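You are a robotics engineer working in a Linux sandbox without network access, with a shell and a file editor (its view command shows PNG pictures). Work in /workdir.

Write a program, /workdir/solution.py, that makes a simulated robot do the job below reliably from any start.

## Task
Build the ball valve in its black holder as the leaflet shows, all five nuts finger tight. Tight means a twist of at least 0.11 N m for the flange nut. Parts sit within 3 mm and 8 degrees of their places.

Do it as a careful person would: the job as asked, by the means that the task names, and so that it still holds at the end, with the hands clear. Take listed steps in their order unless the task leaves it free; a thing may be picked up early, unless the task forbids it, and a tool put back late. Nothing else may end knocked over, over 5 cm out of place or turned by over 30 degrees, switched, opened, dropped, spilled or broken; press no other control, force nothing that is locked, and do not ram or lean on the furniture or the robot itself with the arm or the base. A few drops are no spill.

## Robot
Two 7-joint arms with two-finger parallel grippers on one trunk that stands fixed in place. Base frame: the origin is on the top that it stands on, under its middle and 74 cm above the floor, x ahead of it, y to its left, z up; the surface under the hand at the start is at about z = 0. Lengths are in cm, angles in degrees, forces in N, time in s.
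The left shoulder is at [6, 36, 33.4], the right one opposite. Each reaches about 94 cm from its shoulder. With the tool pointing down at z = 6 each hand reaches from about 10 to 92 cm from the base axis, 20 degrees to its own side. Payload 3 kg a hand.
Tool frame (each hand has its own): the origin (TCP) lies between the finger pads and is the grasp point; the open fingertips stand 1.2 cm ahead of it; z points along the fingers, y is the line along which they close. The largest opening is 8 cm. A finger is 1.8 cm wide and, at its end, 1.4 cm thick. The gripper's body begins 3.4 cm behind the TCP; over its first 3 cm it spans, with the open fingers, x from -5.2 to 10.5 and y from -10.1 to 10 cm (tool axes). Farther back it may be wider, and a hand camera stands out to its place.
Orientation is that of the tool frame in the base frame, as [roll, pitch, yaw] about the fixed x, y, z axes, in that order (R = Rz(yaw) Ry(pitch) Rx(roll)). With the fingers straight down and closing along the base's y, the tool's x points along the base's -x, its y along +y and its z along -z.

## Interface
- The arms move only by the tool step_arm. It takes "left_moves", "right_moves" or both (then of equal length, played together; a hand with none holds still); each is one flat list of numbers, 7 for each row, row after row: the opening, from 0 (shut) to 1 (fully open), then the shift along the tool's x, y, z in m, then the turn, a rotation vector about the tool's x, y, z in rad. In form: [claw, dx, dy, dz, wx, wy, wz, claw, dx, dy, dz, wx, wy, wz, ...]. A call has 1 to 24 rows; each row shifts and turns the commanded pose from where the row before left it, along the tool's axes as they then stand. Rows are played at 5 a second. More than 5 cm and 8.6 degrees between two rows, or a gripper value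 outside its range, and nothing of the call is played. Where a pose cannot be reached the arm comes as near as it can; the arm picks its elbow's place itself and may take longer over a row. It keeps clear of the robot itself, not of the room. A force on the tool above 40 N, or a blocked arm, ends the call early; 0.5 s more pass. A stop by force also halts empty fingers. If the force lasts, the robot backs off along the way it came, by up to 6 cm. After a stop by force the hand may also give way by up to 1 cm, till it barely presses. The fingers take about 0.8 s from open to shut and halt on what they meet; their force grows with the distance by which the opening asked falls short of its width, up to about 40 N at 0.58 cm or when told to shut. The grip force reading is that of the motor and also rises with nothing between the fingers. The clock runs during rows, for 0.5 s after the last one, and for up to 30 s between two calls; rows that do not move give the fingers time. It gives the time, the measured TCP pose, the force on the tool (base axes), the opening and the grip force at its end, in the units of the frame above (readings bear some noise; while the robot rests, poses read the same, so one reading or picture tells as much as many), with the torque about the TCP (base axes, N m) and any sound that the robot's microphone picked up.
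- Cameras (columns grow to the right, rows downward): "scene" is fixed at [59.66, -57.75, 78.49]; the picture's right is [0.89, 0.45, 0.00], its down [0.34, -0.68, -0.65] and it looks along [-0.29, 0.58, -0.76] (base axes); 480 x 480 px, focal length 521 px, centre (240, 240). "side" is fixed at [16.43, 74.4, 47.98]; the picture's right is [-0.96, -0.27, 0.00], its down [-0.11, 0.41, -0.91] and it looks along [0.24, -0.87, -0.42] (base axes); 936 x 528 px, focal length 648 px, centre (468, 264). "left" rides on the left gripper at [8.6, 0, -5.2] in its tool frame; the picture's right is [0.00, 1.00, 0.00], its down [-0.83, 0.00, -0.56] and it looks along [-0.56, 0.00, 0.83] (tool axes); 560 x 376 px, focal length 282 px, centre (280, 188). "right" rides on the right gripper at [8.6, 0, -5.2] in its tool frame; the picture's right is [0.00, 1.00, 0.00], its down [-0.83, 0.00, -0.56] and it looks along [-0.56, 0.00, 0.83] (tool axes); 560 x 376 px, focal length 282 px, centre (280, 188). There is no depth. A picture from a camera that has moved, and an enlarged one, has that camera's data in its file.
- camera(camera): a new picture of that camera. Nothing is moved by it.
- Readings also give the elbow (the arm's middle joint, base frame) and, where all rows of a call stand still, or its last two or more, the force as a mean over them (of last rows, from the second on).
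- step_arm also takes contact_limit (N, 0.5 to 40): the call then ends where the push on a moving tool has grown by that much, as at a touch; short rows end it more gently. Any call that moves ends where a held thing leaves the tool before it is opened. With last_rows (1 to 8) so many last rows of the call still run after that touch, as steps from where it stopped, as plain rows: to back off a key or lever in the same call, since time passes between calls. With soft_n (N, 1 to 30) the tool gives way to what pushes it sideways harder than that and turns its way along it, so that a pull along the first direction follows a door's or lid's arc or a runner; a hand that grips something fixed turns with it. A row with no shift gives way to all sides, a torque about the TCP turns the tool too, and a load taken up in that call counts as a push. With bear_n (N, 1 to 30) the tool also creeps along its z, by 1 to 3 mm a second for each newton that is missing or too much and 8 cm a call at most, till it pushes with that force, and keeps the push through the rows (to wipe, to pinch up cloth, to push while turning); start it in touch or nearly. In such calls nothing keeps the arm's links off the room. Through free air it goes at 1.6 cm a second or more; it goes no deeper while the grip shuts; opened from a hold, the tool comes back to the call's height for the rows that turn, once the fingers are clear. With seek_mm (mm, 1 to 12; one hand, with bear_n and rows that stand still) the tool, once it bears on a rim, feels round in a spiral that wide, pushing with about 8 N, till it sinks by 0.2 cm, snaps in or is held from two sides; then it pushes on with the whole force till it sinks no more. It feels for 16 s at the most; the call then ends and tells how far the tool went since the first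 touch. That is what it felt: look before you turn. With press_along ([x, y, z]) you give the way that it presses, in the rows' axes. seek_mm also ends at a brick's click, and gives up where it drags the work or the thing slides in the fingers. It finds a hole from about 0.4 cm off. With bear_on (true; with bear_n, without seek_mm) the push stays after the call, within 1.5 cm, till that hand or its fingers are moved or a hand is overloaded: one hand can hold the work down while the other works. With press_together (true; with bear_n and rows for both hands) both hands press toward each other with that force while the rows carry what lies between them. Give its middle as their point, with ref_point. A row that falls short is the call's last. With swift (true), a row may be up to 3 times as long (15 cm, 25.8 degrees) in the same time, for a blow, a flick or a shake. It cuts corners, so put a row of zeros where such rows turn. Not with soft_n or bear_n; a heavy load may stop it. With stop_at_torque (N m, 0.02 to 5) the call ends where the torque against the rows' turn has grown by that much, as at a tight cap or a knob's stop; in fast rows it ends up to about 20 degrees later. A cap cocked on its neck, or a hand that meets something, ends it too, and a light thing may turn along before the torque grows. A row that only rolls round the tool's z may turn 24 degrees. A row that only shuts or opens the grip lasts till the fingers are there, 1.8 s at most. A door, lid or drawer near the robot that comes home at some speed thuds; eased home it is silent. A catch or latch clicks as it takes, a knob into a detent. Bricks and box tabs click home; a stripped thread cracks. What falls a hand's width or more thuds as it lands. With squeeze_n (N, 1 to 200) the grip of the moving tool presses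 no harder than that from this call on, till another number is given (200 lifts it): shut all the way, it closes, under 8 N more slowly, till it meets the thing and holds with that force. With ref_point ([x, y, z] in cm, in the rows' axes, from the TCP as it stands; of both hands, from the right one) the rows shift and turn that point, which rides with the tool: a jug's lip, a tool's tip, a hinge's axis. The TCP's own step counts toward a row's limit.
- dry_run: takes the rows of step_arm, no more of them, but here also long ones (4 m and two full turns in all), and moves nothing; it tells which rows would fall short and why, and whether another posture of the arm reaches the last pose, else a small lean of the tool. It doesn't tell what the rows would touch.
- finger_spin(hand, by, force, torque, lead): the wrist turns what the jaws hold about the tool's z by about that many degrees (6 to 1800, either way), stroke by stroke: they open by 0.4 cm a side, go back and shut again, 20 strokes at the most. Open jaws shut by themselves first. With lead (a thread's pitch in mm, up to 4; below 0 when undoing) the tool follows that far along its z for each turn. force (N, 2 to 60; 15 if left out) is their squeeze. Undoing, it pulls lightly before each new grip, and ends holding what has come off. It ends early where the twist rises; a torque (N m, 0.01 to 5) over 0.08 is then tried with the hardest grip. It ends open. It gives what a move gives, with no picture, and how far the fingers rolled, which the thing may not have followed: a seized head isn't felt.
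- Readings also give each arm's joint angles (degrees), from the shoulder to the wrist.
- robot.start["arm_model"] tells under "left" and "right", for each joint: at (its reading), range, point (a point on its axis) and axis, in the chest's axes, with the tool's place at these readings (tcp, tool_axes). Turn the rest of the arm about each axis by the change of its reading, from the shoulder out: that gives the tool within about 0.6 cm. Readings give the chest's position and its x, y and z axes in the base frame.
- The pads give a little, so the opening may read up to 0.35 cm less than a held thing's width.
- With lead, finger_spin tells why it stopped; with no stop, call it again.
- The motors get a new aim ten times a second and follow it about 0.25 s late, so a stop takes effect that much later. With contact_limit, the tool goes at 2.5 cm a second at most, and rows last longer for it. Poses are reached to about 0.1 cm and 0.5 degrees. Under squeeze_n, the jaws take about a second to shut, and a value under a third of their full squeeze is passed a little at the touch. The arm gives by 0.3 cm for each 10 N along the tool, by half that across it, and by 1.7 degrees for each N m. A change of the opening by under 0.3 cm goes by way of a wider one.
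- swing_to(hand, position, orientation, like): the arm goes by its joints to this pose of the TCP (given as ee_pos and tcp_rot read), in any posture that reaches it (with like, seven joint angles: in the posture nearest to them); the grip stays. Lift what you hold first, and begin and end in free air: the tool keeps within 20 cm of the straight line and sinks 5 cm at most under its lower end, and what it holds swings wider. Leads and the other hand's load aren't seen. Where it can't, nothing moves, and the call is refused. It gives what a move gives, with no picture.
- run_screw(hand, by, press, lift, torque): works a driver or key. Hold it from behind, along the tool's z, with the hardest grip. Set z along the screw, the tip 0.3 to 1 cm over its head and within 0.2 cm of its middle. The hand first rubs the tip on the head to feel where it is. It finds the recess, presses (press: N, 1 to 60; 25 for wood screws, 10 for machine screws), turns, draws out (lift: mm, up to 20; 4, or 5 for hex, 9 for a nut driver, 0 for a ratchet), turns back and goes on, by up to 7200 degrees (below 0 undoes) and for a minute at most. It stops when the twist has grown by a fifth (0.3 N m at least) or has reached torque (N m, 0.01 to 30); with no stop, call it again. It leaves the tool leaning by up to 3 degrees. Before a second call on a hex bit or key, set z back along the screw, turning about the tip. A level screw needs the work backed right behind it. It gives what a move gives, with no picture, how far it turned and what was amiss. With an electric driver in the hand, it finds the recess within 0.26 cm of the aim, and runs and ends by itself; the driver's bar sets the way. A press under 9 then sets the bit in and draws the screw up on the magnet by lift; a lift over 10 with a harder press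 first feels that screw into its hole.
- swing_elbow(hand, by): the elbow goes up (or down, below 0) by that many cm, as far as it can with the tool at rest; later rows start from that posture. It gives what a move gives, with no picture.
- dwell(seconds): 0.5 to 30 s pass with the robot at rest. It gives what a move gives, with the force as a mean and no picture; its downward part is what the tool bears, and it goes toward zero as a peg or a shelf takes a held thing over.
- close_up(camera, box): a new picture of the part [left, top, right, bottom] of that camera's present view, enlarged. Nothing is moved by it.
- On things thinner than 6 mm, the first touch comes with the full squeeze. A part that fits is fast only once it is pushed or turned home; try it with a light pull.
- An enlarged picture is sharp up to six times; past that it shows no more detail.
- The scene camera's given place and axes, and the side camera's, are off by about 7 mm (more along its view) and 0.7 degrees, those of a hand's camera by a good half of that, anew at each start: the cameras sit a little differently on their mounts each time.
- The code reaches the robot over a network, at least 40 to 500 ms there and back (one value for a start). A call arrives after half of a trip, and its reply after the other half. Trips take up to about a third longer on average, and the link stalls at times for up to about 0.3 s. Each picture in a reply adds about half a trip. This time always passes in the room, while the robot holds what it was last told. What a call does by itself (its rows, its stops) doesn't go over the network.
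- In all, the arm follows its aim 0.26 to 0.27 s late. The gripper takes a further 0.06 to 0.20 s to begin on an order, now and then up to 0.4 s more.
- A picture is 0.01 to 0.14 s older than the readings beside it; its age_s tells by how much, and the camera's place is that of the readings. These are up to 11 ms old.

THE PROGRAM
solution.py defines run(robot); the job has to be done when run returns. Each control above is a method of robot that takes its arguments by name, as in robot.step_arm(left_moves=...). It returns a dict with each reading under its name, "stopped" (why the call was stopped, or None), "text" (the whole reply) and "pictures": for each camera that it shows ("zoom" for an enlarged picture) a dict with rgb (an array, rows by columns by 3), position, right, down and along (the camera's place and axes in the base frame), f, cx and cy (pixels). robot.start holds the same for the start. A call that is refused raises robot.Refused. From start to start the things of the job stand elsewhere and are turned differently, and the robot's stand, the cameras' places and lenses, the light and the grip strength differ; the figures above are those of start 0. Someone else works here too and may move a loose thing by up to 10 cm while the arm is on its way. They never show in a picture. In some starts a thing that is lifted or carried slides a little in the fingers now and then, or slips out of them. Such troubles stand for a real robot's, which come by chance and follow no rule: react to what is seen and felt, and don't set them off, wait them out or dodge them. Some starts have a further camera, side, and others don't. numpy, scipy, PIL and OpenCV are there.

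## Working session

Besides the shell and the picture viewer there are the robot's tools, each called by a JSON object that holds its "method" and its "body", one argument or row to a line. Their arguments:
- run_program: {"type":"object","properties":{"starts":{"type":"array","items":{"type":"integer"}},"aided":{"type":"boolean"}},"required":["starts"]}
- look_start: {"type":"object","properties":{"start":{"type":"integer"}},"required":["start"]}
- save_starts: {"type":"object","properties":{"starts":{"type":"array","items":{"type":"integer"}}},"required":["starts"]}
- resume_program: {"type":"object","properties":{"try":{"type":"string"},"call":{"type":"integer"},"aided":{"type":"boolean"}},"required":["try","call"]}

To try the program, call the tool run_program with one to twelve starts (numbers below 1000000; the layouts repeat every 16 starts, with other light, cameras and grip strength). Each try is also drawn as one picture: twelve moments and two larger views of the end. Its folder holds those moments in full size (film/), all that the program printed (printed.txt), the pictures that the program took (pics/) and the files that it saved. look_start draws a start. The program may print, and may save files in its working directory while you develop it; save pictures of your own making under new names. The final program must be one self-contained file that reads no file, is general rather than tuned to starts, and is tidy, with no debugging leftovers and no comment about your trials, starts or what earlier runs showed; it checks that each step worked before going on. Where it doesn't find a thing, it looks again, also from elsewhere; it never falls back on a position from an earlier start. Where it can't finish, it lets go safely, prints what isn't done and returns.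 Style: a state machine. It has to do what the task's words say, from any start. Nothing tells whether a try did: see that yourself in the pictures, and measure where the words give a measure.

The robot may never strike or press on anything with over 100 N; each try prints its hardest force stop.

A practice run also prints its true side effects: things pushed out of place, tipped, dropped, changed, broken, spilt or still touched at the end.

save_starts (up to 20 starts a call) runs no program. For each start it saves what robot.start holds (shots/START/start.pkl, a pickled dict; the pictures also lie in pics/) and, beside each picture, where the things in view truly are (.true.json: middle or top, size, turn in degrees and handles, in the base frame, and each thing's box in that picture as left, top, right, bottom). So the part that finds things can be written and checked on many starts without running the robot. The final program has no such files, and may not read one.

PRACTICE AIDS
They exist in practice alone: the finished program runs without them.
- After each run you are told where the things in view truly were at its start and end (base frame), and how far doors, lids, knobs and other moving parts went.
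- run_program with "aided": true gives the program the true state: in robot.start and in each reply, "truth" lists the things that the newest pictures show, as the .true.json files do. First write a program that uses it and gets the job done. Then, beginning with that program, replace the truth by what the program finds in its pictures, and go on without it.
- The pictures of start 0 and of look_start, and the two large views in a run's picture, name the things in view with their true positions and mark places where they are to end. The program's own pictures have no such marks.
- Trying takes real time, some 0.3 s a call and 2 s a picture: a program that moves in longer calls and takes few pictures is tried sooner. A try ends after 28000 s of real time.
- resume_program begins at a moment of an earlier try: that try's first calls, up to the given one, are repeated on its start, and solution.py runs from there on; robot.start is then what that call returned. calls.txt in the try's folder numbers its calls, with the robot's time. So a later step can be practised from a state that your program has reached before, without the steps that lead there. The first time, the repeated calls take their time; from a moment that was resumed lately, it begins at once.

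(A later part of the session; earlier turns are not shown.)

```bash
cd /workdir; cat src/i_bench.py
```

```text
# ---------------------------------------------------------------- what is known of the bench


class Trouble(Exception):
    """Something did not go as it should."""


@dataclass
class Goals:
    """Poses to which a part may be brought, what each costs, and from how high above them it may be let go."""
    poses: np.ndarray
    costs: np.ndarray
    drop: float


class Bench:
    """Where things stand, and the looking that finds it out."""

    WALL = Shape([block((-150, 150), (47, 60), (0, 200))], 50.0)

    def __init__(self, robot, wanted):
        readings = {**robot.start, "lenses": robot.start["pictures"]}
        self.arms = [Arm(robot, name, readings) for name in ("left", "right")]
        self.active = None
        self.holder = self.leaflet = self.room = self.ground = None
        self.calibrated = False
        self.wanted = wanted  # the kind of each part that is still loose
        self.built = {}  # the poses of the parts that are in place, by their shapes
        self.spots = []
        self.blanks = []  # spots that turned out to be nothing
        self.chart()

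    def bulky(self):
        bodies = [(TRUNK, np.eye(4))] + [(ARM_FOOT, frame(arm.base)) for arm in self.arms]
        bodies += [(Shape(HAND_BLOCKS + finger_blocks(arm.opening), 5.0), arm.pose) for arm in self.arms if arm.steadying]
        return bodies + ([] if self.leaflet is None else [(LEAFLET_STAND, self.leaflet)])

    def fixed(self):
        return [] if self.holder is None else [(shape, self.holder) for shape in (HOLDER, TRAYS, RACKS, PEGS)]

    def scenery(self):
        return self.bulky() + self.fixed() + ([] if self.holder is None else [(self.WALL, self.holder)])

    def assembly(self):
        return [(shape, pose) for shape, poses in self.built.items() for pose in poses]

    def chart(self):
        self.room = Terrain(self.scenery() + self.assembly())
        levels = [(shape, self.holder) for shape in (TRAYS, SHOULDERS, LEDGES) if self.holder is not None]
        self.ground = Terrain(levels + [(Shape(BONNET.shape.slabs[:1]), pose) for pose in self.built.get(BONNET.shape, [])])
        for arm in self.arms:
            arm.room = self.room

    def terrain(self, without=None):
        """Everything on the table but one spot or one built part's shape."""
        berths = [(TRUNK_BERTH, np.eye(4))] + [(ARM_BERTH, frame(arm.base)) for arm in self.arms]
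        return Terrain(self.scenery() + berths + [body for body in self.assembly() if body[0] is not without]
                       + [spot.body for spot in self.spots if spot is not without])

    def blocked(self, view):
        """The view, knowing what may stand in its way."""
        view.blockers += [(RACKS, self.holder), (HOLDER, self.holder)] + self.assembly()
        return view

    def close_view(self, arm, point, size):
        return self.blocked(arm.picture(point, size))

    def other(self, arm):
        return self.arms[1 - self.arms.index(arm)]

    def use(self, arm, *points):
        """Get the other arm out of the way of work at these points."""
        other = self.other(arm)
        other.park(min(points, key=lambda point: np.linalg.norm(point - other.base)))
        self.active = arm

    def awkwardness(self, arm, point):
        return 0.02 * abs(np.linalg.norm(point - arm.base) - 47) + 0.28 * (arm is not self.active)

    def arms_for(self, point):
        """Both arms, the better placed one first."""
        return sorted(self.arms, key=lambda arm: self.awkwardness(arm, point))

    def look(self, arm, point, size, unlike=(), pitches=(0, 16, 32), height=CRUISE):
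        """A view of the point from a high place, from another side than the earlier views, or None."""
        poses = np.array([aimed(pointing(arm.bearing(point) + yaw, pitch), point, height)
                          for yaw in range(-180, 180, 30) for pitch in pitches])
        eyes = (poses @ CAMERA)[:, :3, 3]
        joints, margins = arm.postures(poses)
        usable = (margins > 3) & (self.room.hand_gaps(poses, WIDE_OPEN)[:, 2] > 2)
        costs = np.abs(joints - arm.joints).max(1) + 3 * np.array([not self.room.in_sight(point, eye) for eye in eyes])
        costs += 0.03 * (pitches[-1] - np.tile(pitches, 12)) * (size > 20)
        for view in unlike:
            costs += 0.12 * np.maximum(42 - np.array([angle_between(eye - point, view.eye - point) for eye in eyes]), 0)
        for k in [k for k in np.argsort(costs) if usable[k]][:4]:
            self.use(arm, point)
            if arm.travel(poses[k], joints[k]):
                return self.masked(arm.picture(point, size) if size < 70 else arm.picture())
        return None

    def masked(self, view):
        for shape, pose in self.bulky():
            view.mask(shape.solids, pose)
        return view

    def find_fixtures(self):
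        """Find the holder, the trays and the leaflet, and calibrate both hand cameras on the holder."""
        for point in np.array([[34, 0, 0], [34, 25, 0], [34, -25, 0], [50, 0, 0], [25, 0, 0]], float):
            arm = self.arms_for(point)[0]
            view = self.look(arm, point, 70, pitches=(32,), height=43)
            self.holder = find_holder(view) if view else None
            if self.holder is not None:
                break
        else:
            raise Trouble("the holder is not to be seen")
        self.chart()
        views = []
        for x in (0, -15, 15, 0):
            views += filter(None, [self.look(arm, apply(self.holder, [x, 17, 3]), 70, views, (16, 32), 43)])
            self.leaflet = find_leaflet(views, self.holder) if views else None
            if self.leaflet is not None:
                break
        else:
            raise Trouble("the leaflet is not to be seen")
        self.chart()
        self.calibrate()

    def calibrate(self):
        middle = apply(self.holder, [0, 0, 4])
        views, offsets = {}, []
        for arm in sorted(self.arms, key=lambda arm: arm is not self.active):
            self.use(arm, middle)
            views[arm] = []
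            for yaw, pitch, height, aside in ((0, 30, CRUISE, 17), (0, 30, CRUISE, -17), (-80, 5, CRUISE, 0),
                                              (80, 5, CRUISE, 0), (70, 15, 15, 0), (0, 5, 15, 0), (-70, 15, 15, 0)):
                choices = np.array([aimed(pointing(arm.bearing(middle) + yaw + extra, pitch), middle, height) @ shift(y=aside)
                                    for extra in (0, -20, 20, -40, 40)])
                high = np.array([at_height(pose, CRUISE) for pose in choices])
                joints, margins = arm.postures(np.concatenate([high, choices]))
                usable = (margins.reshape(2, -1).min(0) > 3) & (self.room.hand_gaps(choices, WIDE_OPEN)[:, 2] > 2)
                for k in np.flatnonzero(usable)[:2]:
                    if arm.travel(high[k], joints[k]) and (height == CRUISE or not arm.move(choices[k])):
                        views[arm].append(arm.picture(middle, 17))
                        offsets.append(views[arm][-1].reported[:3, 3] - (arm.pose @ CAMERA)[:3, 3])
                        break
        offset = np.median(offsets, axis=0)
        for view in itertools.chain(*views.values()):
            view.reported = shift(*-offset) @ view.reported
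        mounts, self.holder = calibrate(views, self.holder)
        for arm in self.arms:
            arm.mount, arm.camera_offset = mounts[arm], arm.camera_offset + offset
            if len(views[arm]) < 4 or support(HOLDER_MARKS, self.holder, views[arm], 0.06) < 0.5:
                raise Trouble(f"the {arm.name} camera could not be calibrated")
        self.calibrated = True
        self.chart()

    def sweep(self, points):
        """Views from above that between them show these points of the table."""
        points = points[Terrain(self.bulky() + [(HOLDER, self.holder)]).height(points, 2) < 1]
        views, tries = [], np.zeros(len(points))
        while len(points):
            nearer = np.argmin([np.linalg.norm(points - arm.base, axis=1) for arm in self.arms], axis=0)
            own = (nearer == self.arms.index(self.active)) ^ (tries == 1)
            arm = self.active = self.active if own.any() else self.other(self.active)
            pool = points[own] if own.any() else points
            near = np.linalg.norm(pool[:, None] - pool, axis=2) < 15
            group = pool[near[np.argmax(near.sum(1))]]
            middle = group[np.argmin(np.linalg.norm(group - group.mean(0), axis=1))]
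            view = self.look(arm, middle, 29, height=CRUISE + 4)
            tries[np.linalg.norm(points - middle, axis=1) < 8] += 1
            left = tries < 3
            if view:
                view.mask(HOLDER.solids, self.holder)
                views.append(view)
                left &= ~view.shows(points, 20)
            points, tries = points[left], tries[left]
        return views

    def survey(self, area, kinds=KINDS):
        """Note what lies on the part of the table that these points cover."""
        area = area[apply(inverse(self.holder), area)[:, 1] < 39]
        views = self.sweep(area)
        for view in views:
            view.mask(LEAFLET_STAND.solids, self.leaflet, 8)
            for shape, pose in [(RACKS, self.holder)] + self.assembly():
                view.mask(shape.solids, pose, 2)
        self.spots = [spot for spot in self.spots if np.linalg.norm(area - spot.point, axis=1).min() > 4]
        for kind, (x, y) in zip((SEAT, SEAT, BALL), (*SEAT_RACKS, BALL_CUP)):  # these places are worth a close look
            pose = self.holder @ shift(x, y, 0.8 - kind.lowest(UPRIGHT))
            if kind in self.wanted and np.linalg.norm(area - pose[:3, 3], axis=1).min() <= 4:
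                self.spots.append(Spot(pose[:3, 3], {kind: (pose, 0.8)}))
                for view in views if kind is SEAT else ():
                    view.mask(kind.shape.solids, pose, 2)
        wanted = [kind for kind in kinds if kind in self.wanted]
        self.spots += find_spots(views, area, self.spots + self.blanks, wanted, self.ground)
        pegs = apply(self.holder, PEGS.rims[0])
        for spot in self.spots:
            if not spot.views and np.linalg.norm((pegs - spot.point)[:, :2], axis=1).min() < 1:
                spot.guesses = {kind: (pose, worth - 0.15) for kind, (pose, worth) in spot.guesses.items()}

    def survey_round(self, point, kind):
        """Look for a part that was last known to be at or above the point."""
        self.survey(point * [1, 1, 0] + grid(16, 2.5))
        if np.linalg.norm((point - self.holder[:3, 3])[:2]) < 20:
            self.survey_valve(kind)

    def survey_valve(self, kind):
        """Look from all round for a small part that has fallen on the valve, on its holder or close beside that."""
        middle, views, found = apply(self.holder, 3 * Z), [], []
        for arm in self.arms_for(middle) if kind.reach < 3 else ():
            while len(views) < 4 and (view := self.look(arm, middle, 24, views)):
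                views.append(self.blocked(view))
        tiles = itertools.product(np.arange(-11, 12, 2.2), np.arange(-7.7, 8, 2.2), [0])
        offsets = grid(1.6, 2 * kind.grain)
        for point in apply(self.holder, list(tiles)) if views else ():
            levels = self.ground.height(point + offsets)
            for level in np.unique(levels):
                poses = [shift(*point[:2], level - kind.lowest(rest)) @ rest for rest in kind.rests]
                ranked = search(kind.shape, poses, views, offsets[levels == level], 1.5 * kind.grain)
                found += [entry for entry in ranked[:3] if self.has_room(kind, entry[1])][:1]
        fits = [best_fit(kind, [pose], views, (0.2, 0.2, 0.2, 12, 12, 12))
                for _, pose in sorted(found, key=lambda entry: -entry[0])[:25]]
        for pose, worth in sorted(fits, key=lambda entry: -entry[1])[:3]:
            known = any(spot.kind and spot.covers(pose[:3, 3], 0.3) for spot in self.spots)
            if worth > 0.65 and self.has_room(kind, pose) and not known:
                self.spots.append(Spot(pose[:3, 3], {kind: (pose, worth)}))

    def table(self, margin=0.0):
        """Points that cover the part of the table where things lie."""
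        spans = (np.arange(low - margin, high + margin, 2.5) for low, high in ((-45, 54), (-30, 29)))
        return apply(self.holder, list(itertools.product(*spans, [0])))

    def examine(self, spot, kind):
        """Look closely at a spot to learn what lies there, and just how."""
        earlier, known = spot.guesses[kind]
        point, size = earlier[:3, 3], 2 * kind.reach + 5
        kinds = [each for each in spot.guesses if each is kind or each in self.wanted and spot.merit(each) > 0.6]
        views = []
        for arm in self.arms_for(point):
            while len(views) < 3 and (view := self.look(arm, point, size, views)):
                views.append(self.blocked(view))
                if len(views) > 1:
                    spot.guesses = {each: locate(each, views, point, 1.5, self.ground, earlier if each is kind else None)
                                    for each in kinds}
                    if not 0.6 < spot.merit(kind) < 0.95:
                        break
            if len(views) > 1:
                break
        spot.views = views
        expected = known > 0.95 and spot.kind is kind and distance(spot.pose, earlier) < 0.4
        if len(views) < 2 or not self.plausible(spot, expected):
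            self.spots.remove(spot)
            self.blanks.append(Spot(point, {kind: (frame(point), 0.0)}))
            return False
        found = spot.kind
        spot.guesses = {found: (settled(found, spot.pose, views, self.ground), spot.merit(found))}
        spot.point = spot.pose[:3, 3]
        self.spots = [other for other in self.spots if other.views or not spot.covers(other.pose[:3, 3], 0.5)]
        return found is kind

    def plausible(self, spot, expected):
        """Whether the close views bear out a part at the spot, which is not merely a feature of the fixtures."""
        kind = spot.kind
        if kind is None or not expected and spot.merit(kind) < (0.8 if kind.reach < 4 else 0.74):
            return False
        return kind.reach > 3 or self.has_room(kind, spot.pose)

    def has_room(self, kind, pose):
        """Whether a part could be in this pose without standing inside a peg or the valve."""
        rims = apply(pose, kind.shape.rims[0, ::2])
        bodies = [(PEGS, self.holder, 0.2), (HOLDER, self.holder, 0.4)] + [(*body, 0.3) for body in self.assembly()]
        twice = any(distance(pose, built) < 0.7 for built in self.built.get(kind.shape, []))
        return not twice and all(shape.depth(apply(inverse(at), rims)).max() < slack for shape, at, slack in bodies)

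    def find(self, kind, passed=()):
        """A part of this kind, freshly examined.  Where one has gone from its spot, it is sought round there."""
        def urgency(spot):
            return spot.promise(kind) + 0.03 * max(15 - np.linalg.norm(spot.point - under_lever), 0) * (kind is NUT)

        self.blanks, under_lever = [], apply(self.holder, 8 * X)  # a nut there is out of reach once the lever is on
        for margin in (None, 0, 10):
            if margin is not None:
                self.survey(self.table(margin))
            if margin == 0:
                self.survey_valve(kind)
            for _ in range(8):
                spots = [spot for spot in self.spots if spot.promise(kind) > 0.3 and spot not in passed]
                if not spots:
                    break
                spot = max(spots, key=urgency)
                sure = spot.kind is kind and spot.merit(kind) > 0.85
                if self.examine(spot, kind):
                    if self.wanted.count(kind) == 1:
                        self.forget(kind, spot)
                    return spot
                if sure and spot not in self.spots:
                    self.survey_round(spot.point, kind)
        raise Trouble(f"no {kind.name} is to be seen")

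    def resting_places(self, kind, part, arm, terrain, anyhow=False):
        """Goals on three open stretches of the table, for a part that now has this pose.

        Upright is best; a part on its side should point at the arm.  anyhow: it is let go as it hangs.
        """
        points = self.table()
        under = terrain.height(points[:, None] + grid(min(kind.reach, 7.5) + 2.5, 0.7), 2)
        crowding = (terrain.height(points[:, None] + grid(22, 3)) > 5).mean(1)
        costs = 8 * crowding + [self.awkwardness(arm, point) for point in points]
        costs += 0.1 * np.maximum(np.linalg.norm(points - arm.base, axis=1) - 60, 0)
        costs += 0.015 * np.linalg.norm(points - part[:3, 3], axis=1)
        costs += 100 * ((np.ptp(under, axis=1) > 0.1) | (under.max(1) > 1))
        rests = [rest for rest in kind.stable if tilt_of(rest) < 105]
        if kind in (NUT, PACKING_RING, BUSH):  # these drop upright from a slant
            rests += spun([turn(Y, tilt) @ turn(Z, 30) for tilt in (18, 30)], 20)
        if kind in (LEVER, GASKET):
            rests += spun([turn(X, roll) for roll in either_way(22 if kind is LEVER else 9)], 20)
        if anyhow:
            rests = spun([frame(rotation=part[:3, :3])], 15)
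        poses, worths = [], []
        for _ in range(3):
            k = np.argmin(costs)
            for rest in rests:
                poses.append(shift(*points[k, :2], under[k].max() - kind.lowest(rest)) @ rest)
                astray = angle_between(rest[:3, 2], arm.base - points[k]) / 90
                worths.append(tilt_of(rest) / 50 + (3 + astray) * (tilt_of(rest) > 60))
            costs += 50 * (np.linalg.norm(points - points[k], axis=1) < 15)
        poses = (np.array(poses)[:, None] @ np.array(kind.twins)).reshape(-1, 4, 4)
        return Goals(poses, np.repeat(worths, len(kind.twins)), 3 if anyhow else 0.3 if kind in (BALL, SEAT) else 0.7)

    def forget(self, kind, but):
        """No other spot can be of this kind."""
        for spot in self.spots:
            if spot is not but:
                spot.guesses.pop(kind, None)
        self.spots = [spot for spot in self.spots if spot.guesses]


def aimed(attitude, point, height):
    """The tool pose of this attitude and height whose camera looks at the point."""
    camera = attitude @ CAMERA
    away = (height + camera[2, 3] - point[2]) / camera[2, 2]
    return frame(point + away * camera[:3, 2] - camera[:3, 3]) @ attitude
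```

```bash
cd /workdir; cat src/e_finding.py; sed -n 645,660p runs/030_start80/log.txt
```

```text
def calibrate(views, holder):
    """Find each hand camera's true mount and the holder's pose from each hand's views of the holder."""
    hands = list(views)
    guesses = [holder @ turn(Z, degrees) for degrees in (-3, -1.5, 0, 1.5, 3)]
    marks = HOLDER.rims[0, ::5]
    seen = {}
    for view in itertools.chain(*views.values()):
        view.pose = view.reported
        pose = search(HOLDER, guesses, [view], grid(2.0, 0.15), 0.15)[0][1]
        pose = fit(HOLDER_MARKS, pose, [view], (0.3, 0.3, 0.6, 1, 1, 1), (0.25, 0.15, 0.1))
        seen[view] = view.project(apply(pose, marks))
    spread = np.r_[1, 1, 0, 0, 0, 0.05, np.tile(np.repeat([0.5, 0.01], 3), len(hands))]
    steps, guess = np.zeros(len(spread)), holder
    for reach in (None, None, 0.15, 0.1, 0.07, 0.05, 0.05):
        blocks = []
        for k, hand in enumerate(hands):
            for view in views[hand]:
                view.pose = view.reported @ nudged(np.eye(4), steps[6 * k + 6:6 * k + 12])
                limit = max(2.5, (reach or 0.3) * view.scale(holder[:3, 3]))
                if reach:
                    points, pixels, normals = view.model_edges(HOLDER_MARKS, holder)
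                    offsets, worth = view.match(pixels, normals, limit)
                else:
                    points, normals = np.repeat(apply(holder, marks), 2, axis=0), np.tile(np.eye(2), (len(marks), 1))
                    offsets = (seen[view] - view.project(points[::2])).ravel()
                    worth = np.ones(len(points))
                gain = view.sensitivity(points, normals)
                slopes = np.zeros((len(points), len(spread)))
                slopes[:, :6] = np.c_[gain, np.cross(points - holder[:3, 3], gain)]
                slopes[:, 6 * k + 6:6 * k + 12] = -np.c_[gain @ view.pose[:3, :3],
                                                         np.cross(points - view.eye, gain) @ view.pose[:3, :3]]
                blocks.append(np.c_[np.c_[slopes, offsets] / limit, worth])
        rows = np.vstack(blocks)
        slopes, offsets, worth = rows[:, :-2], rows[:, -2], rows[:, -1]
        steps = spread * robust_solve(slopes * spread, offsets + slopes @ steps, worth, offsets * bool(reach))
        holder = nudged(guess, steps[:6])
    return {hand: nudged(np.eye(4), steps[6 * k + 6:6 * k + 12]) for k, hand in enumerate(hands)}, holder


def locate(kind, views, point, radius, ground, earlier=None):
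    """The pose of a part of this kind near the point, and the merit of that find; thorough if there is an earlier one."""
    thorough = earlier is not None
    radius += 0.25 * min(kind.reach - 1, 3)
    heights = np.arange(0, 1.7, 2.5 * kind.grain) if len(views) > 1 else (0.0, 0.8)
    under = ground.height(point + grid(radius + 1, 1.0))
    floor = under.min(where=under > point[2] - 5, initial=point[2])
    poses = [shift(*point[:2], floor - kind.lowest(rest)) @ rest for rest in kind.rests]
    spread = (0.2, 0.2, 0.3, 12, 12, 12) if len(views) > 1 else (0.2, 0.2, 0.1, 4, 4, 12)
    leaders = [earlier] * thorough
    for band in ([0.0], [0.8], heights) if thorough else (heights,):
        offsets = grid(radius, kind.grain * (2 if len(band) > 1 else 1.2), band)
        found = search(kind.shape, poses, views, offsets, 1.5 * kind.grain)
        tilts = [round(tilt_of(pose)) for _, pose in found]
        leaders += [pose for k, (_, pose) in enumerate(found) if k < 3 or tilts[k] not in tilts[:k]]
    pose, worth = best_fit(kind, leaders, views, spread)
    if thorough:
        poses = [frame(pose[:3, 3], rest[:3, :3]) for rest in kind.rests] + [pose @ roll for roll in spun([UPRIGHT], 10, 180)]
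        found = search(kind.shape, poses, views, grid(0.3, 0.06, (-0.1, 0, 0.1)), 0.6 * kind.grain)
        pose, worth = best_fit(kind, [pose] + [each for _, each in found[:4]], views, spread)
    return pose, worth


def best_fit(kind, poses, views, spread):
    reaches = kind.grain * np.array([3, 2.2, 1.5, 1, 0.7])
    fits = [fit(kind.shape, pose, views, spread, reaches) for pose in poses]
    return max(((pose, merit(kind, pose, views)) for pose in fits), key=lambda entry: entry[1])


def merit(kind, pose, views):
    """About 1 where the views show such a part in that pose, and well under 0.7 where they do not."""
    shown = max(view.shows(apply(pose, kind.shape.rims[0, ::3])).mean() for view in views)
    worth = support(kind.shape, pose, views) / kind.clarity * min(1.0, shown / 0.35)
    return worth if has_colour(kind, pose, views) else 0.6 * worth


def has_colour(kind, pose, views):
    """Whether the part's faces have its colour.  Brass may flare up white, and steel mirrors anything."""
    points, _, sides, faces = kind.shape.rims
    skin, normals = points - 0.18 * sides, faces
    if kind is SEAT:  # it is mostly seen edge-on
        skin, normals = np.vstack([skin, points - 0.25 * faces]), np.vstack([faces, sides])
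    shades, shares = [], []
    for view in views:
        eye = apply(inverse(pose), view.eye)
        facing = (unit(eye - skin) * normals).sum(1) > 0.3 * (kind is SEAT)
        inner = apply(pose, skin[facing & ~kind.shape.hides(skin, eye) if kind is SEAT else facing])
        outer = pose[:3, 3] + np.pad(circle(2 * kind.reach + 1).sample(0.5)[0], ((0, 0), (0, 1)))
        inner, outer = (view.rgb_at(spots[view.shows(spots)]) for spots in (inner, outer))
        if len(inner) > 5:
            around = np.median(outer.sum(1) if len(outer) > 5 else inner.sum(1))
            if kind.colour == "black":
                around = max(around, np.median(view.rgb[::8, ::8].sum(-1)))
            shades.append(np.median(inner.sum(1)) / around)
            shares.append({name: pixels.mean() for name, pixels in view.colours(inner).items()})
    if not shades:
        return False
    strongest = {name: max(share[name] for share in shares) for name in shares[0]}
    if kind.colour in strongest:
        return strongest[kind.colour] > 0.3 or (kind.colour == "brass" and min(shades) > 1.25)
    tints = [max(share.values()) for share in shares]
    if (np.mean(tints) if kind.colour == "white" else max(tints)) > 0.5:
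        return False
    return (max(shades) < 0.75) == (kind.colour == "black") or kind in (NUT, BALL)


def settled(kind, pose, views, ground):
    """The pose made exact if the part plainly rests on a level surface, or at least reaches down to one."""
    under = ground.height(apply(pose, kind.shape.rims[0]))
    floor = min(np.unique(under), key=lambda z: abs(z - kind.lowest(pose)))
    needed = merit(kind, pose, views) - 0.12
    if kind.reach < 3 and np.ptp(np.minimum(under, 0.8)) < 0.1:  # small parts leave much doubt as to their height
        needed = min(needed, 0.76)
    up = max(((rest @ twin)[2, :3] for rest in kind.stable for twin in kind.twins), key=lambda up: up @ pose[2, :3])
    for tilt in (align(pose[:3, :3] @ up, Z), UPRIGHT):
        resting = frame(pose[:3, 3], (tilt @ pose)[:3, :3])
        resting[2, 3] += floor - kind.lowest(resting)
        if angle_of(tilt) < 20 / np.sqrt(kind.reach) and distance(resting, pose) < 0.3:
            resting, worth = best_fit(kind, [resting], views, (0.2, 0.2, 0.02, 0, 0, 10))
            if worth > needed:
                return resting
    return pose


def slid(kind, pose, pinched, axis, view):
    """The pose of a part that is pinched at a point along an axis: this one, unless it has plainly sunk or tipped."""
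    downward = unit(np.cross(axis, np.cross(axis, Z)))

    def worth(candidate):
        return support(kind.shape, candidate, [view], 0.06, downward) + support(kind.shape, candidate, [view], 0.06)

    def refined(start, freedom):
        tipping = np.r_[np.cross(axis, start[:3, 3] - pinched), axis]
        spread = np.array([np.r_[0.005 * X, 0, 0, 0], np.r_[0.005 * Y, 0, 0, 0], np.r_[0.02 * axis, 0, 0, 0],
                           np.r_[freedom * downward, 0, 0, 0], 0.3 * freedom * tipping]).T
        return fit(kind.shape, start, [view], spread, (0.15, 0.1, 0.06, 0.04))

    sunk = np.outer(np.arange(-0.42, 2.0, 0.08), downward)
    swings = [0] if kind is SEAT else range(-45, 46, 3)  # a seat is seen edge-on and looks the same however it tips
    tipped = [frame(pinched) @ turn(axis, degrees) @ frame(-pinched) @ pose for degrees in swings]
    poses = [refined(pose, 0.01), refined(max((frame(offset) @ pose for offset in sunk), key=worth), 0.03),
             refined(search(kind.shape, tipped, [view], sunk, kind.grain)[0][1], 0.05)]
    best = np.argmax([worth(each) - handicap for each, handicap in zip(poses, (0, 0.2, 0.4))])
    changed = np.linalg.norm(apply(poses[best], kind.focus) - apply(pose, kind.focus)) > 0.25 \
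        or angle_of(inverse(pose) @ poses[best]) > 6
    now, before = (support(kind.shape, each, [view], 0.06) / kind.clarity for each in (poses[best], poses[0]))
    return poses[best] if best and changed and now > np.clip(1.8 * before, 0.42, 0.7) else pose


def blobs(view, colour, least_area, height):
    """The middles of the patches of this colour that are at least so many square cm, the largest first."""
    mask = view.colours(cv2.blur(view.rgb, (3, 3)))[colour].astype(np.uint8) & (1 - view.masked)
    _, _, stats, middles = cv2.connectedComponentsWithStats(cv2.morphologyEx(mask, cv2.MORPH_CLOSE, np.ones((5, 5))))
    points = view.on_level(middles[1:], height)
    areas = stats[1:, cv2.CC_STAT_AREA] / np.array([view.scale(point) ** 2 for point in points])
    return [points[k] for k in np.argsort(-areas) if areas[k] > least_area]


def knots(view):
    """Points of the table round which edges run every way, each with its strength."""
    scale = view.scale(view.on_level(view.centre, 1.0))
    zoom = min(1.0, round(10 / scale, 1))
    gx, gy = view.gradients(0.9, zoom)
    damping = 1 / (np.sqrt((gx * gx + gy * gy).sum(-1)) + 3)
    xx, xy, yy = (cv2.GaussianBlur((a * b).sum(-1) * damping, (0, 0), 0.7 * scale * zoom)
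                  for a, b in ((gx, gx), (gx, gy), (gy, gy)))
    strength = (xx + yy) / 2 - np.hypot((xx - yy) / 2, xy)
    peaks = (strength == ndimage.maximum_filter(strength, int(1.1 * scale * zoom) | 1)) & (strength > 1.2)
    points = view.on_level((np.argwhere(peaks)[:, ::-1] + 0.5) / zoom - 0.5, 1.2)
    shown = view.shows(points, 8)
    return list(zip(strength[peaks][shown], points[shown]))


@dataclass(eq=False)
class Spot:
    """Something that lies about: for each kind that it might be, its pose and the merit of that guess."""
    point: np.ndarray
    guesses: dict
    views: list = field(default_factory=list)  # the close views, once it has been examined

    LUMP = Shape([Slab(circle(1.5), -0.6, 0.4)])

    @property
    def kind(self):
        best = max(self.guesses, key=self.merit)
        return best if self.merit(best) > 0.7 else None

    @property
    def pose(self):
        return frame(self.point) if self.kind is None else self.guesses[self.kind][0]

    @property
    def body(self):
        return self.LUMP if self.kind is None else self.kind.shape, self.pose

    def merit(self, kind):
        return self.guesses[kind][1] if kind in self.guesses else 0.0

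    def promise(self, kind):
        return 1.6 * self.merit(kind) - 0.6 * max(map(self.merit, self.guesses))

    def covers(self, point, margin):
        shape, pose = self.body
        return shape.depth(apply(inverse(pose), point * [1, 1, 0] + np.outer(np.arange(0, 12, 0.3), Z))).max() > -margin


def guess(kinds, views, point, radius, ground):
    return Spot(point, {kind: locate(kind, views, point, radius, ground) for kind in kinds})


def find_spots(views, area, known, wanted, ground):
    """The spots in these views that are not known yet, as guesses among the wanted kinds.

    area holds points that cover the part of the table that counts.
    """
    def showing(point):
        shown = [view for view in views if view.shows(point[None], 8)[0]]
        return sorted(shown, key=lambda view: np.linalg.norm(view.project(point) - view.centre))[:2]

    def strongest_knots():
        return sorted((knot for view in views for knot in knots(view)
                       if np.linalg.norm(area - knot[1], axis=1).min() < 3), key=lambda knot: -knot[0])

    found = []
    for kind in [kind for kind in (GASKET, LEVER, BONNET) if kind in wanted]:
        if kind is BONNET:
            points = [point for _, point in strongest_knots()]
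        else:
            points = [point for view in views for point in blobs(view, kind.colour, 5, 1.3)[:1]]
        spots = [guess([kind], showing(point), point, 1.5, ground) for point in points[:25] if showing(point)]
        best = max(spots, key=lambda spot: spot.merit(kind), default=None)
        if best and best.kind:
            found.append(best)
            for view in views:
                view.mask(kind.shape.solids, best.pose, 3)
    small = [kind for kind in wanted if kind not in (GASKET, LEVER, BONNET)]
    for strength, point in strongest_knots():
        kinds = small if strength > 3 else [kind for kind in small if kind is STEEL_WASHER]
        if kinds and not any(spot.covers(point, 0.5) for spot in known + found):
            found.append(guess(kinds, showing(point), point, 1.2, ground))
    return found


def find_holder(view):
    """The holder's pose, with its y axis away from the robot, or None."""
    brightness = view.rgb.max(-1).astype(np.float32)

    def surroundings(point):
        pixels = view.project(point * [1, 1, 0] + np.c_[circle(11).sample(0.5)[0], np.ones(68)])
        return np.percentile(cv2.remap(brightness, pixels[None].astype(np.float32), None, cv2.INTER_LINEAR,
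                                       borderMode=cv2.BORDER_REPLICATE), 30)

    found = [search(HOLDER, [shift(*point[:2]) @ turn(Z, yaw) for yaw in range(0, 180, 6)], [view], grid(4, 0.3), 0.25)[0]
             for point in sorted(blobs(view, "brass", 8, 4.5), key=surroundings)[:3]]
    if not found:
        return None
    pose = fit(HOLDER, max(found, key=lambda entry: entry[0])[1], [view], (0.5, 0.5, 0, 0, 0, 4), (0.6, 0.4, 0.3))
    if support(HOLDER, pose, [view], 0.25) < 0.6:
        return None
    return pose if pose[:2, 1] @ pose[:2, 3] > 0 else pose @ turn(Z, 180)


def find_leaflet(views, holder):
    """The leaflet's pose behind the holder, or None."""
    guesses = [holder @ shift(y=20) @ turn(Z, yaw) for yaw in np.arange(-16, 17, 2)]
    pose = search(LEAFLET, guesses, views, grid(17, 0.5), 0.5)[0][1]
    pose = fit(LEAFLET, pose, views, (1, 1, 0, 0, 0, 2), (0.8, 0.5, 0.4))
    return pose if support(LEAFLET, pose, views, 0.4) > 0.5 else None


    pre=dict(self.__dict__); r=f(self,*a,**k); after(self,r,pre,*a,**k); return r
                               ~^^^^^^^^^^^^^
  File "solution.py", line 1545, in examine
    earlier, known = spot.guesses[kind]
                     ~~~~~~~~~~~~^^^^^^
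KeyError: Kind(name='nut', colour='steel', shape=<<run_path>.Shape object at 0x7ff78330fd80>, twins=[array([[1., 0., 0., 0.],
       [0., 1., 0., 0.],
       [0., 0., 1., 0.],
       [0., 0., 0., 1.]]), array([[ 0.5 , -0.87,  0.  ,  0.  ],
       [ 0.87,  0.5 ,  0.  ,  0.  ],
       [ 0.  ,  0.  ,  1.  ,  0.  ],
       [ 0.  ,  0.  ,  0.  ,  1.  ]]), array([[-0.5 , -0.87,  0.  ,  0.  ],
       [ 0.87, -0.5 ,  0.  ,  0.  ],
       [ 0.  ,  0.  ,  1.  ,  0.  ],
       [ 0.  ,  0.  ,  0.  ,  1.  ]]), array([[-1., -0.,  0.,  0.],
       [ 0., -1.,  0.,  0.],
```

```bash
cd /workdir; cat src/l_job.py | sed -n 1,300p
```

```text
# ---------------------------------------------------------------- the job


@dataclass(eq=False)
class Step:
    """One part of the leaflet.  The heights are counted from its place, which is in the holder's frame."""
    kind: Kind
    place: np.ndarray
    entry: float  # where it first meets what guides it
    release: float  # from where it finds home by itself
    on_stem: bool = False


def lever_place(yaw=0.0, sag=0.0):
    """The lever on the stem.  Till its nut is tight, its end hangs down by some degrees."""
    return turn(Z, yaw) @ shift(z=11.05 + 0.02 * sag) @ turn(Y, sag) @ shift(x=-HUB)


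STUD_NUTS = [Step(NUT, shift(*stud, 7.98), 1.35, 0.95) for stud in STUDS]
STEPS = [
    Step(SEAT, shift(-1.9, 0, 4), 4.15, 1.9),
    Step(SEAT, shift(1.9, 0, 4), 4.15, 1.9),
    Step(BALL, shift(z=4), 5.0, 0.3),
    Step(THRUST_WASHER, shift(z=6.0), 7.35, 4.3, True),
    Step(GASKET, shift(z=6.4), 2.45, 1.5),
    Step(BONNET, shift(z=7.3), 6.65, 1.5, True),
    *STUD_NUTS,
    Step(PACKING_RING, shift(z=8.87), 4.7, 1.5, True),
    Step(BUSH, shift(z=9.9), 3.95, 0.6, True),
    Step(LEVER, lever_place(), 2.65, 0.35, True),
    Step(STEEL_WASHER, shift(z=11.7), 1.6, 1.1, True),
    Step(NUT, shift(z=12.4), 1.4, 1.0, True),
]
STEM_TOP = 13.15
SAGS = (0, 3.5, 7)
LEVER_YAW = 2.5  # the last nut drags the stem clockwise through the play in the lever's hole; this evens that out
SETBACKS = 12  # how often one step may go wrong


class Job:
    """The state machine.  Each state does one thing, checks it and returns the next state."""

    def __init__(self, robot):
        self.todo = list(STEPS)
        self.bench = Bench(robot, [step.kind for step in STEPS])
        self.setbacks = 0
        self.spot = None  # where the present part lies
        self.passed = []  # spots whose parts could not be taken
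        self.tried = []  # ways of taking it that failed
        self.arm = self.grip = None
        self.held = None  # the part's pose in the tool's frame
        self.placing = self.twin = None  # how the hand will put it in
        self.placed = None  # where it was seen after that
        self.doubtful = []  # the stud nuts that may have eased since they were tightened
        self.rounds = 0  # how many of them have been tried again
        self.squared = False  # whether the stem is known to stand along the pipe

    @property
    def step(self):
        return self.todo[0]

    @property
    def kind(self):
        return self.step.kind

    def run(self):
        state = self.orient
        while state:
            state = self.advance(state)

    def advance(self, state):
        try:
            state = state()
        except Exception as trouble:
            print(f"{self.kind.name if self.todo else 'at the end'}: {trouble}")
            self.setbacks += 1
            state = self.recover
        return self.give_up if state and self.setbacks > SETBACKS else state

    def next_state(self):
        if not self.bench.calibrated:
            return self.orient
        if self.held is not None:
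            return self.put_down
        if self.placed is not None:
            return self.inspect
        if self.doubtful:
            return self.go_round
        if not self.todo:
            return self.finish
        return self.square_up if self.kind is LEVER and not self.squared else self.find

    # ------------------------------------------------------------ states

    def orient(self):
        self.bench.find_fixtures()
        return self.survey

    def survey(self):
        """Note where the parts lie.  The ball is tall, so its place has to be known exactly from the start."""
        self.bench.survey(self.bench.table(), [kind for kind in KINDS if kind is not SEAT])
        self.bench.find(BALL)
        return self.find

    def find(self):
        others = [spot for spot in self.bench.spots if spot.kind is self.kind and spot not in self.passed]
        self.spot = self.bench.find(self.kind, self.passed if others else [])
        return self.pick

    def pick(self):
        """Take the part in a grip that lets it be put in or, failing that, be laid somewhere better."""
        bench, kind, refused = self.bench, self.kind, []
        for options, onward in self.ways_to_pick(self.spot.pose, bench.terrain(self.spot)):
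            options = [option for option in options if not any(map(option.like, refused))]
            options.sort(key=lambda option: sum(map(option.like, self.tried)))
            if reach := self.approach(options, self.goal(0)[:3, 3]):
                break
            refused += options
        else:
            if self.spot in self.passed and self.placed is None:
                return self.push
            self.passed.append(self.spot)
            raise Trouble("it cannot be reached")
        view = bench.close_view(self.arm, apply(reach.part, reach.grip.centre), min(2 * kind.reach + 2, 10))
        part = fit(kind.shape, reach.part, self.spot.views + [view], (0.1, 0.1, 0.05, 2, 2, 3), (0.2, 0.12, 0.07, 0.05))
        if support(kind.shape, part, [view], 0.1) < 0.6 * kind.clarity:
            raise Trouble("it has moved")
        self.tried.append(reach)
        self.close_on(reach, part)
        if self.placed is None:
            bench.spots.remove(self.spot)
            self.haul(shift(z=2) @ self.arm.aim, step=0.5)
        else:
            self.straighten()
        self.haul(shift(z=HOVER - 2) @ self.arm.aim)
        self.measure_held()
        self.tried = []
        return onward

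    def push(self):
        """Push a part that no grip gets at out into the open."""
        spot, terrain = self.spot, self.bench.terrain(self.spot)
        options = push_options(self.bench, spot, terrain)
        reach = self.approach(sorted(options, key=lambda option: option.cost + self.prospect(option.part, terrain)))
        if reach is None:
            raise Trouble("it cannot be reached")
        if not self.arm.sink_to(reach.tool):
            self.arm.move(reach.part @ inverse(spot.pose) @ reach.tool, step=0.4, contact_limit=8)
            spot.point, spot.guesses, spot.views = reach.part[:3, 3], {self.kind: (reach.part, 0.9)}, []
        self.arm.move(shift(z=HOVER) @ self.arm.aim)
        self.passed.remove(spot)
        raise Trouble("it had to be pushed clear")

    def carry(self):
        """Bring the part to just above its place."""
        terrain = self.bench.terrain()
        options = reachable(self.arm, place_options(self.grip, self.held, self.goals(), terrain), self.step.entry + 3)
        self.placing = self.bring(diverse(options, 4), self.goal(self.step.entry + 1.3) @ inverse(self.goal(0)), terrain)
        if self.placing is None:
            raise Trouble("its place cannot be reached")
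        self.twin = inverse(self.goal(0)) @ self.placing.part
        if self.measure_held():
            self.setbacks += 1
            return self.carry
        return self.insert

    def insert(self):
        """Lower the part onto or into its place, and let go."""
        arm, step = self.arm, self.step
        nudges = [(0, 0), (0, 0)] + [radius * n for radius in (0.08, 0.16) for n in hexagon(1).normals]
        for attempt, nudge in enumerate(nudges):
            if step.on_stem:
                self.measure_stem([self.bench.close_view(arm, apply(self.bench.holder, [0, 0, 11.5]), 5)])
            heights = [step.entry + 0.65, step.entry + 0.35, *np.linspace(step.entry + 0.1, self.placing.lift + 0.03, 5)]
            way = [shift(*nudge) @ self.tool(height) for height in heights]
            if not arm.move(way[0], step=0.25, contact_limit=4) and not arm.home_in(way[1], step=0.15, contact_limit=4):
                arm.home_in(*way[2:], step=0.15, contact_limit=4)
            self.check_grip()
            if attempt in ((0, 1, 2) if step.kind is NUT else (1,)) and not self.grip.thin and not self.is_in():
                arm.feel_in()
                self.check_grip()
            if self.is_in():
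                self.placed = arm.pose @ self.held
                self.let_go(self.placing.opening)
                return self.check
            self.draw_off(at_height(arm.aim, self.tool(step.entry + 1.3)[2, 3]))
            if self.measure_held():
                self.setbacks += 1
                return self.carry
        self.squared = False
        raise Trouble("it does not go in")

    def check(self):
        """Draw back and see where the part has come to rest."""
        point, views = apply(self.goal(0), self.kind.focus), []
        for rise in (6, 10):
            self.arm.move(shift(z=rise) @ self.arm.aim)
            views.append(self.bench.close_view(self.arm, point + 2.5 * Z * (point[2] < 10), 10))
        return self.inspect(views)

    def inspect(self, views=()):
        """Look at the part's place, from further sides while there is doubt."""
        bench, kind, views = self.bench, self.kind, list(views)
        point, worth, home = apply(self.goal(0), kind.focus), 0.0, False
        for arm in [self.arm] * 5 + [bench.other(self.arm)] * 2:
            if len(views) > 1:
                self.measure_stem(views)
                self.placed, worth = self.seek_placed(views)
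                home = self.height(self.placed) < (self.step.release + 0.15 if kind is NUT else 0.22) \
                    and tilt_of(self.placed) < 11
            if len(views) > 4 or len(views) > 2 and home and worth > 0.7 or home and worth > 0.8:
                break
            if view := bench.look(arm, point + 2.5 * Z * (point[2] < 10), 12, views):
                views.append(bench.blocked(view))
        if worth > 0.6 and home:
            return self.tick_off if kind is not NUT else self.steady if self.step.on_stem else self.screw
        self.squared = False
        if worth <= 0.6:
            self.placed = None
            bench.survey_round(point, kind)
            raise Trouble("it is not in its place")
        self.spot = Spot(self.placed[:3, 3], {kind: (self.placed, worth)}, views)
        self.setbacks += 1
        return self.pick

    def square_up(self):
        """Turn the ball along the pipe by the square of its stem, so that the lever will fit."""
        bench, yaw = self.bench, self.stem_yaw()
        if reach := self.approach(squaring_options(bench, self.ball)):
            self.arm.sink_to(reach.raised)
            self.arm.set_opening(0)
            gripped = abs(self.arm.opening - reach.grip.width) < 0.12
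            if gripped:
                self.swivel(-yaw)
                bench.built[BALL.shape] = [bench.holder @ turn(Z, -yaw) @ inverse(bench.holder) @ self.ball]
            self.arm.set_opening(reach.opening)
            self.arm.move(shift(z=HOVER) @ self.arm.aim)
            if not gripped:
                raise Trouble("the square of the stem was missed")
        self.squared = True
        return self.find

    def steady(self):
        """Keep the lever along the pipe with one hand, so that the stem cannot turn with its nut."""
        self.fork_lever(self.measure_lever())
        return self.screw

    def screw(self):
        home = self.goal(0)
        if self.step.on_stem:
            home[:2, 3] = (home + self.placed)[:2, 3] / 2
        self.placed = self.fasten(self.placed, home).nut
        if self.step is STUD_NUTS[-1]:
            self.doubtful = [0, 1, 2]
        return self.tick_off

    def go_round(self):
        """Tightening one stud nut eases the others, so go round till each bears its twist without giving."""
        nuts, index = self.bench.built[NUT.shape], self.doubtful[0]
        spanner = self.fasten(nuts[index], self.bench.holder @ STUD_NUTS[index].place)
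        nuts[index] = spanner.nut
        self.rounds += 1
        self.doubtful.pop(0)
        if spanner.given > 7 and self.rounds < 8:
            self.doubtful = [(index + k) % 4 for k in (1, 2, 3)]
        return self.next_state()

    def put_down(self):
        """Lay the part on an open stretch of the table, upright if the grip allows."""
        terrain = self.bench.terrain()
        for options in self.ways_to_lay(terrain):
            if option := self.bring(options, shift(z=2), terrain):
                break
        else:
            raise Trouble("there is no place to lay it")
        self.haul(shift(z=0.03) @ option.raised, step=0.2, contact_limit=4)
        self.let_go(option.opening)
        self.bench.spots.append(Spot(option.part[:3, 3], {self.kind: (option.part, 1.5)}))
        self.setbacks += 1
        return self.next_state()

    def tick_off(self):
        self.bench.built.setdefault(self.kind.shape, []).append(self.placed)
        self.bench.wanted.remove(self.kind)
        self.bench.chart()
        self.todo.pop(0)
        self.setbacks, self.passed, self.placed = 0, [], None
        return self.next_state()

    def recover(self):
        self.free_lever()
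        return self.next_state()

    def finish(self):
        """Let go of the lever, see that it lies along the pipe and take the hands away."""
        self.free_lever()
        yaw = self.measure_lever()
        if abs(yaw - LEVER_YAW) > 3:
            self.fork_lever(yaw)
            raise Trouble("the lever had to be set straight")
```

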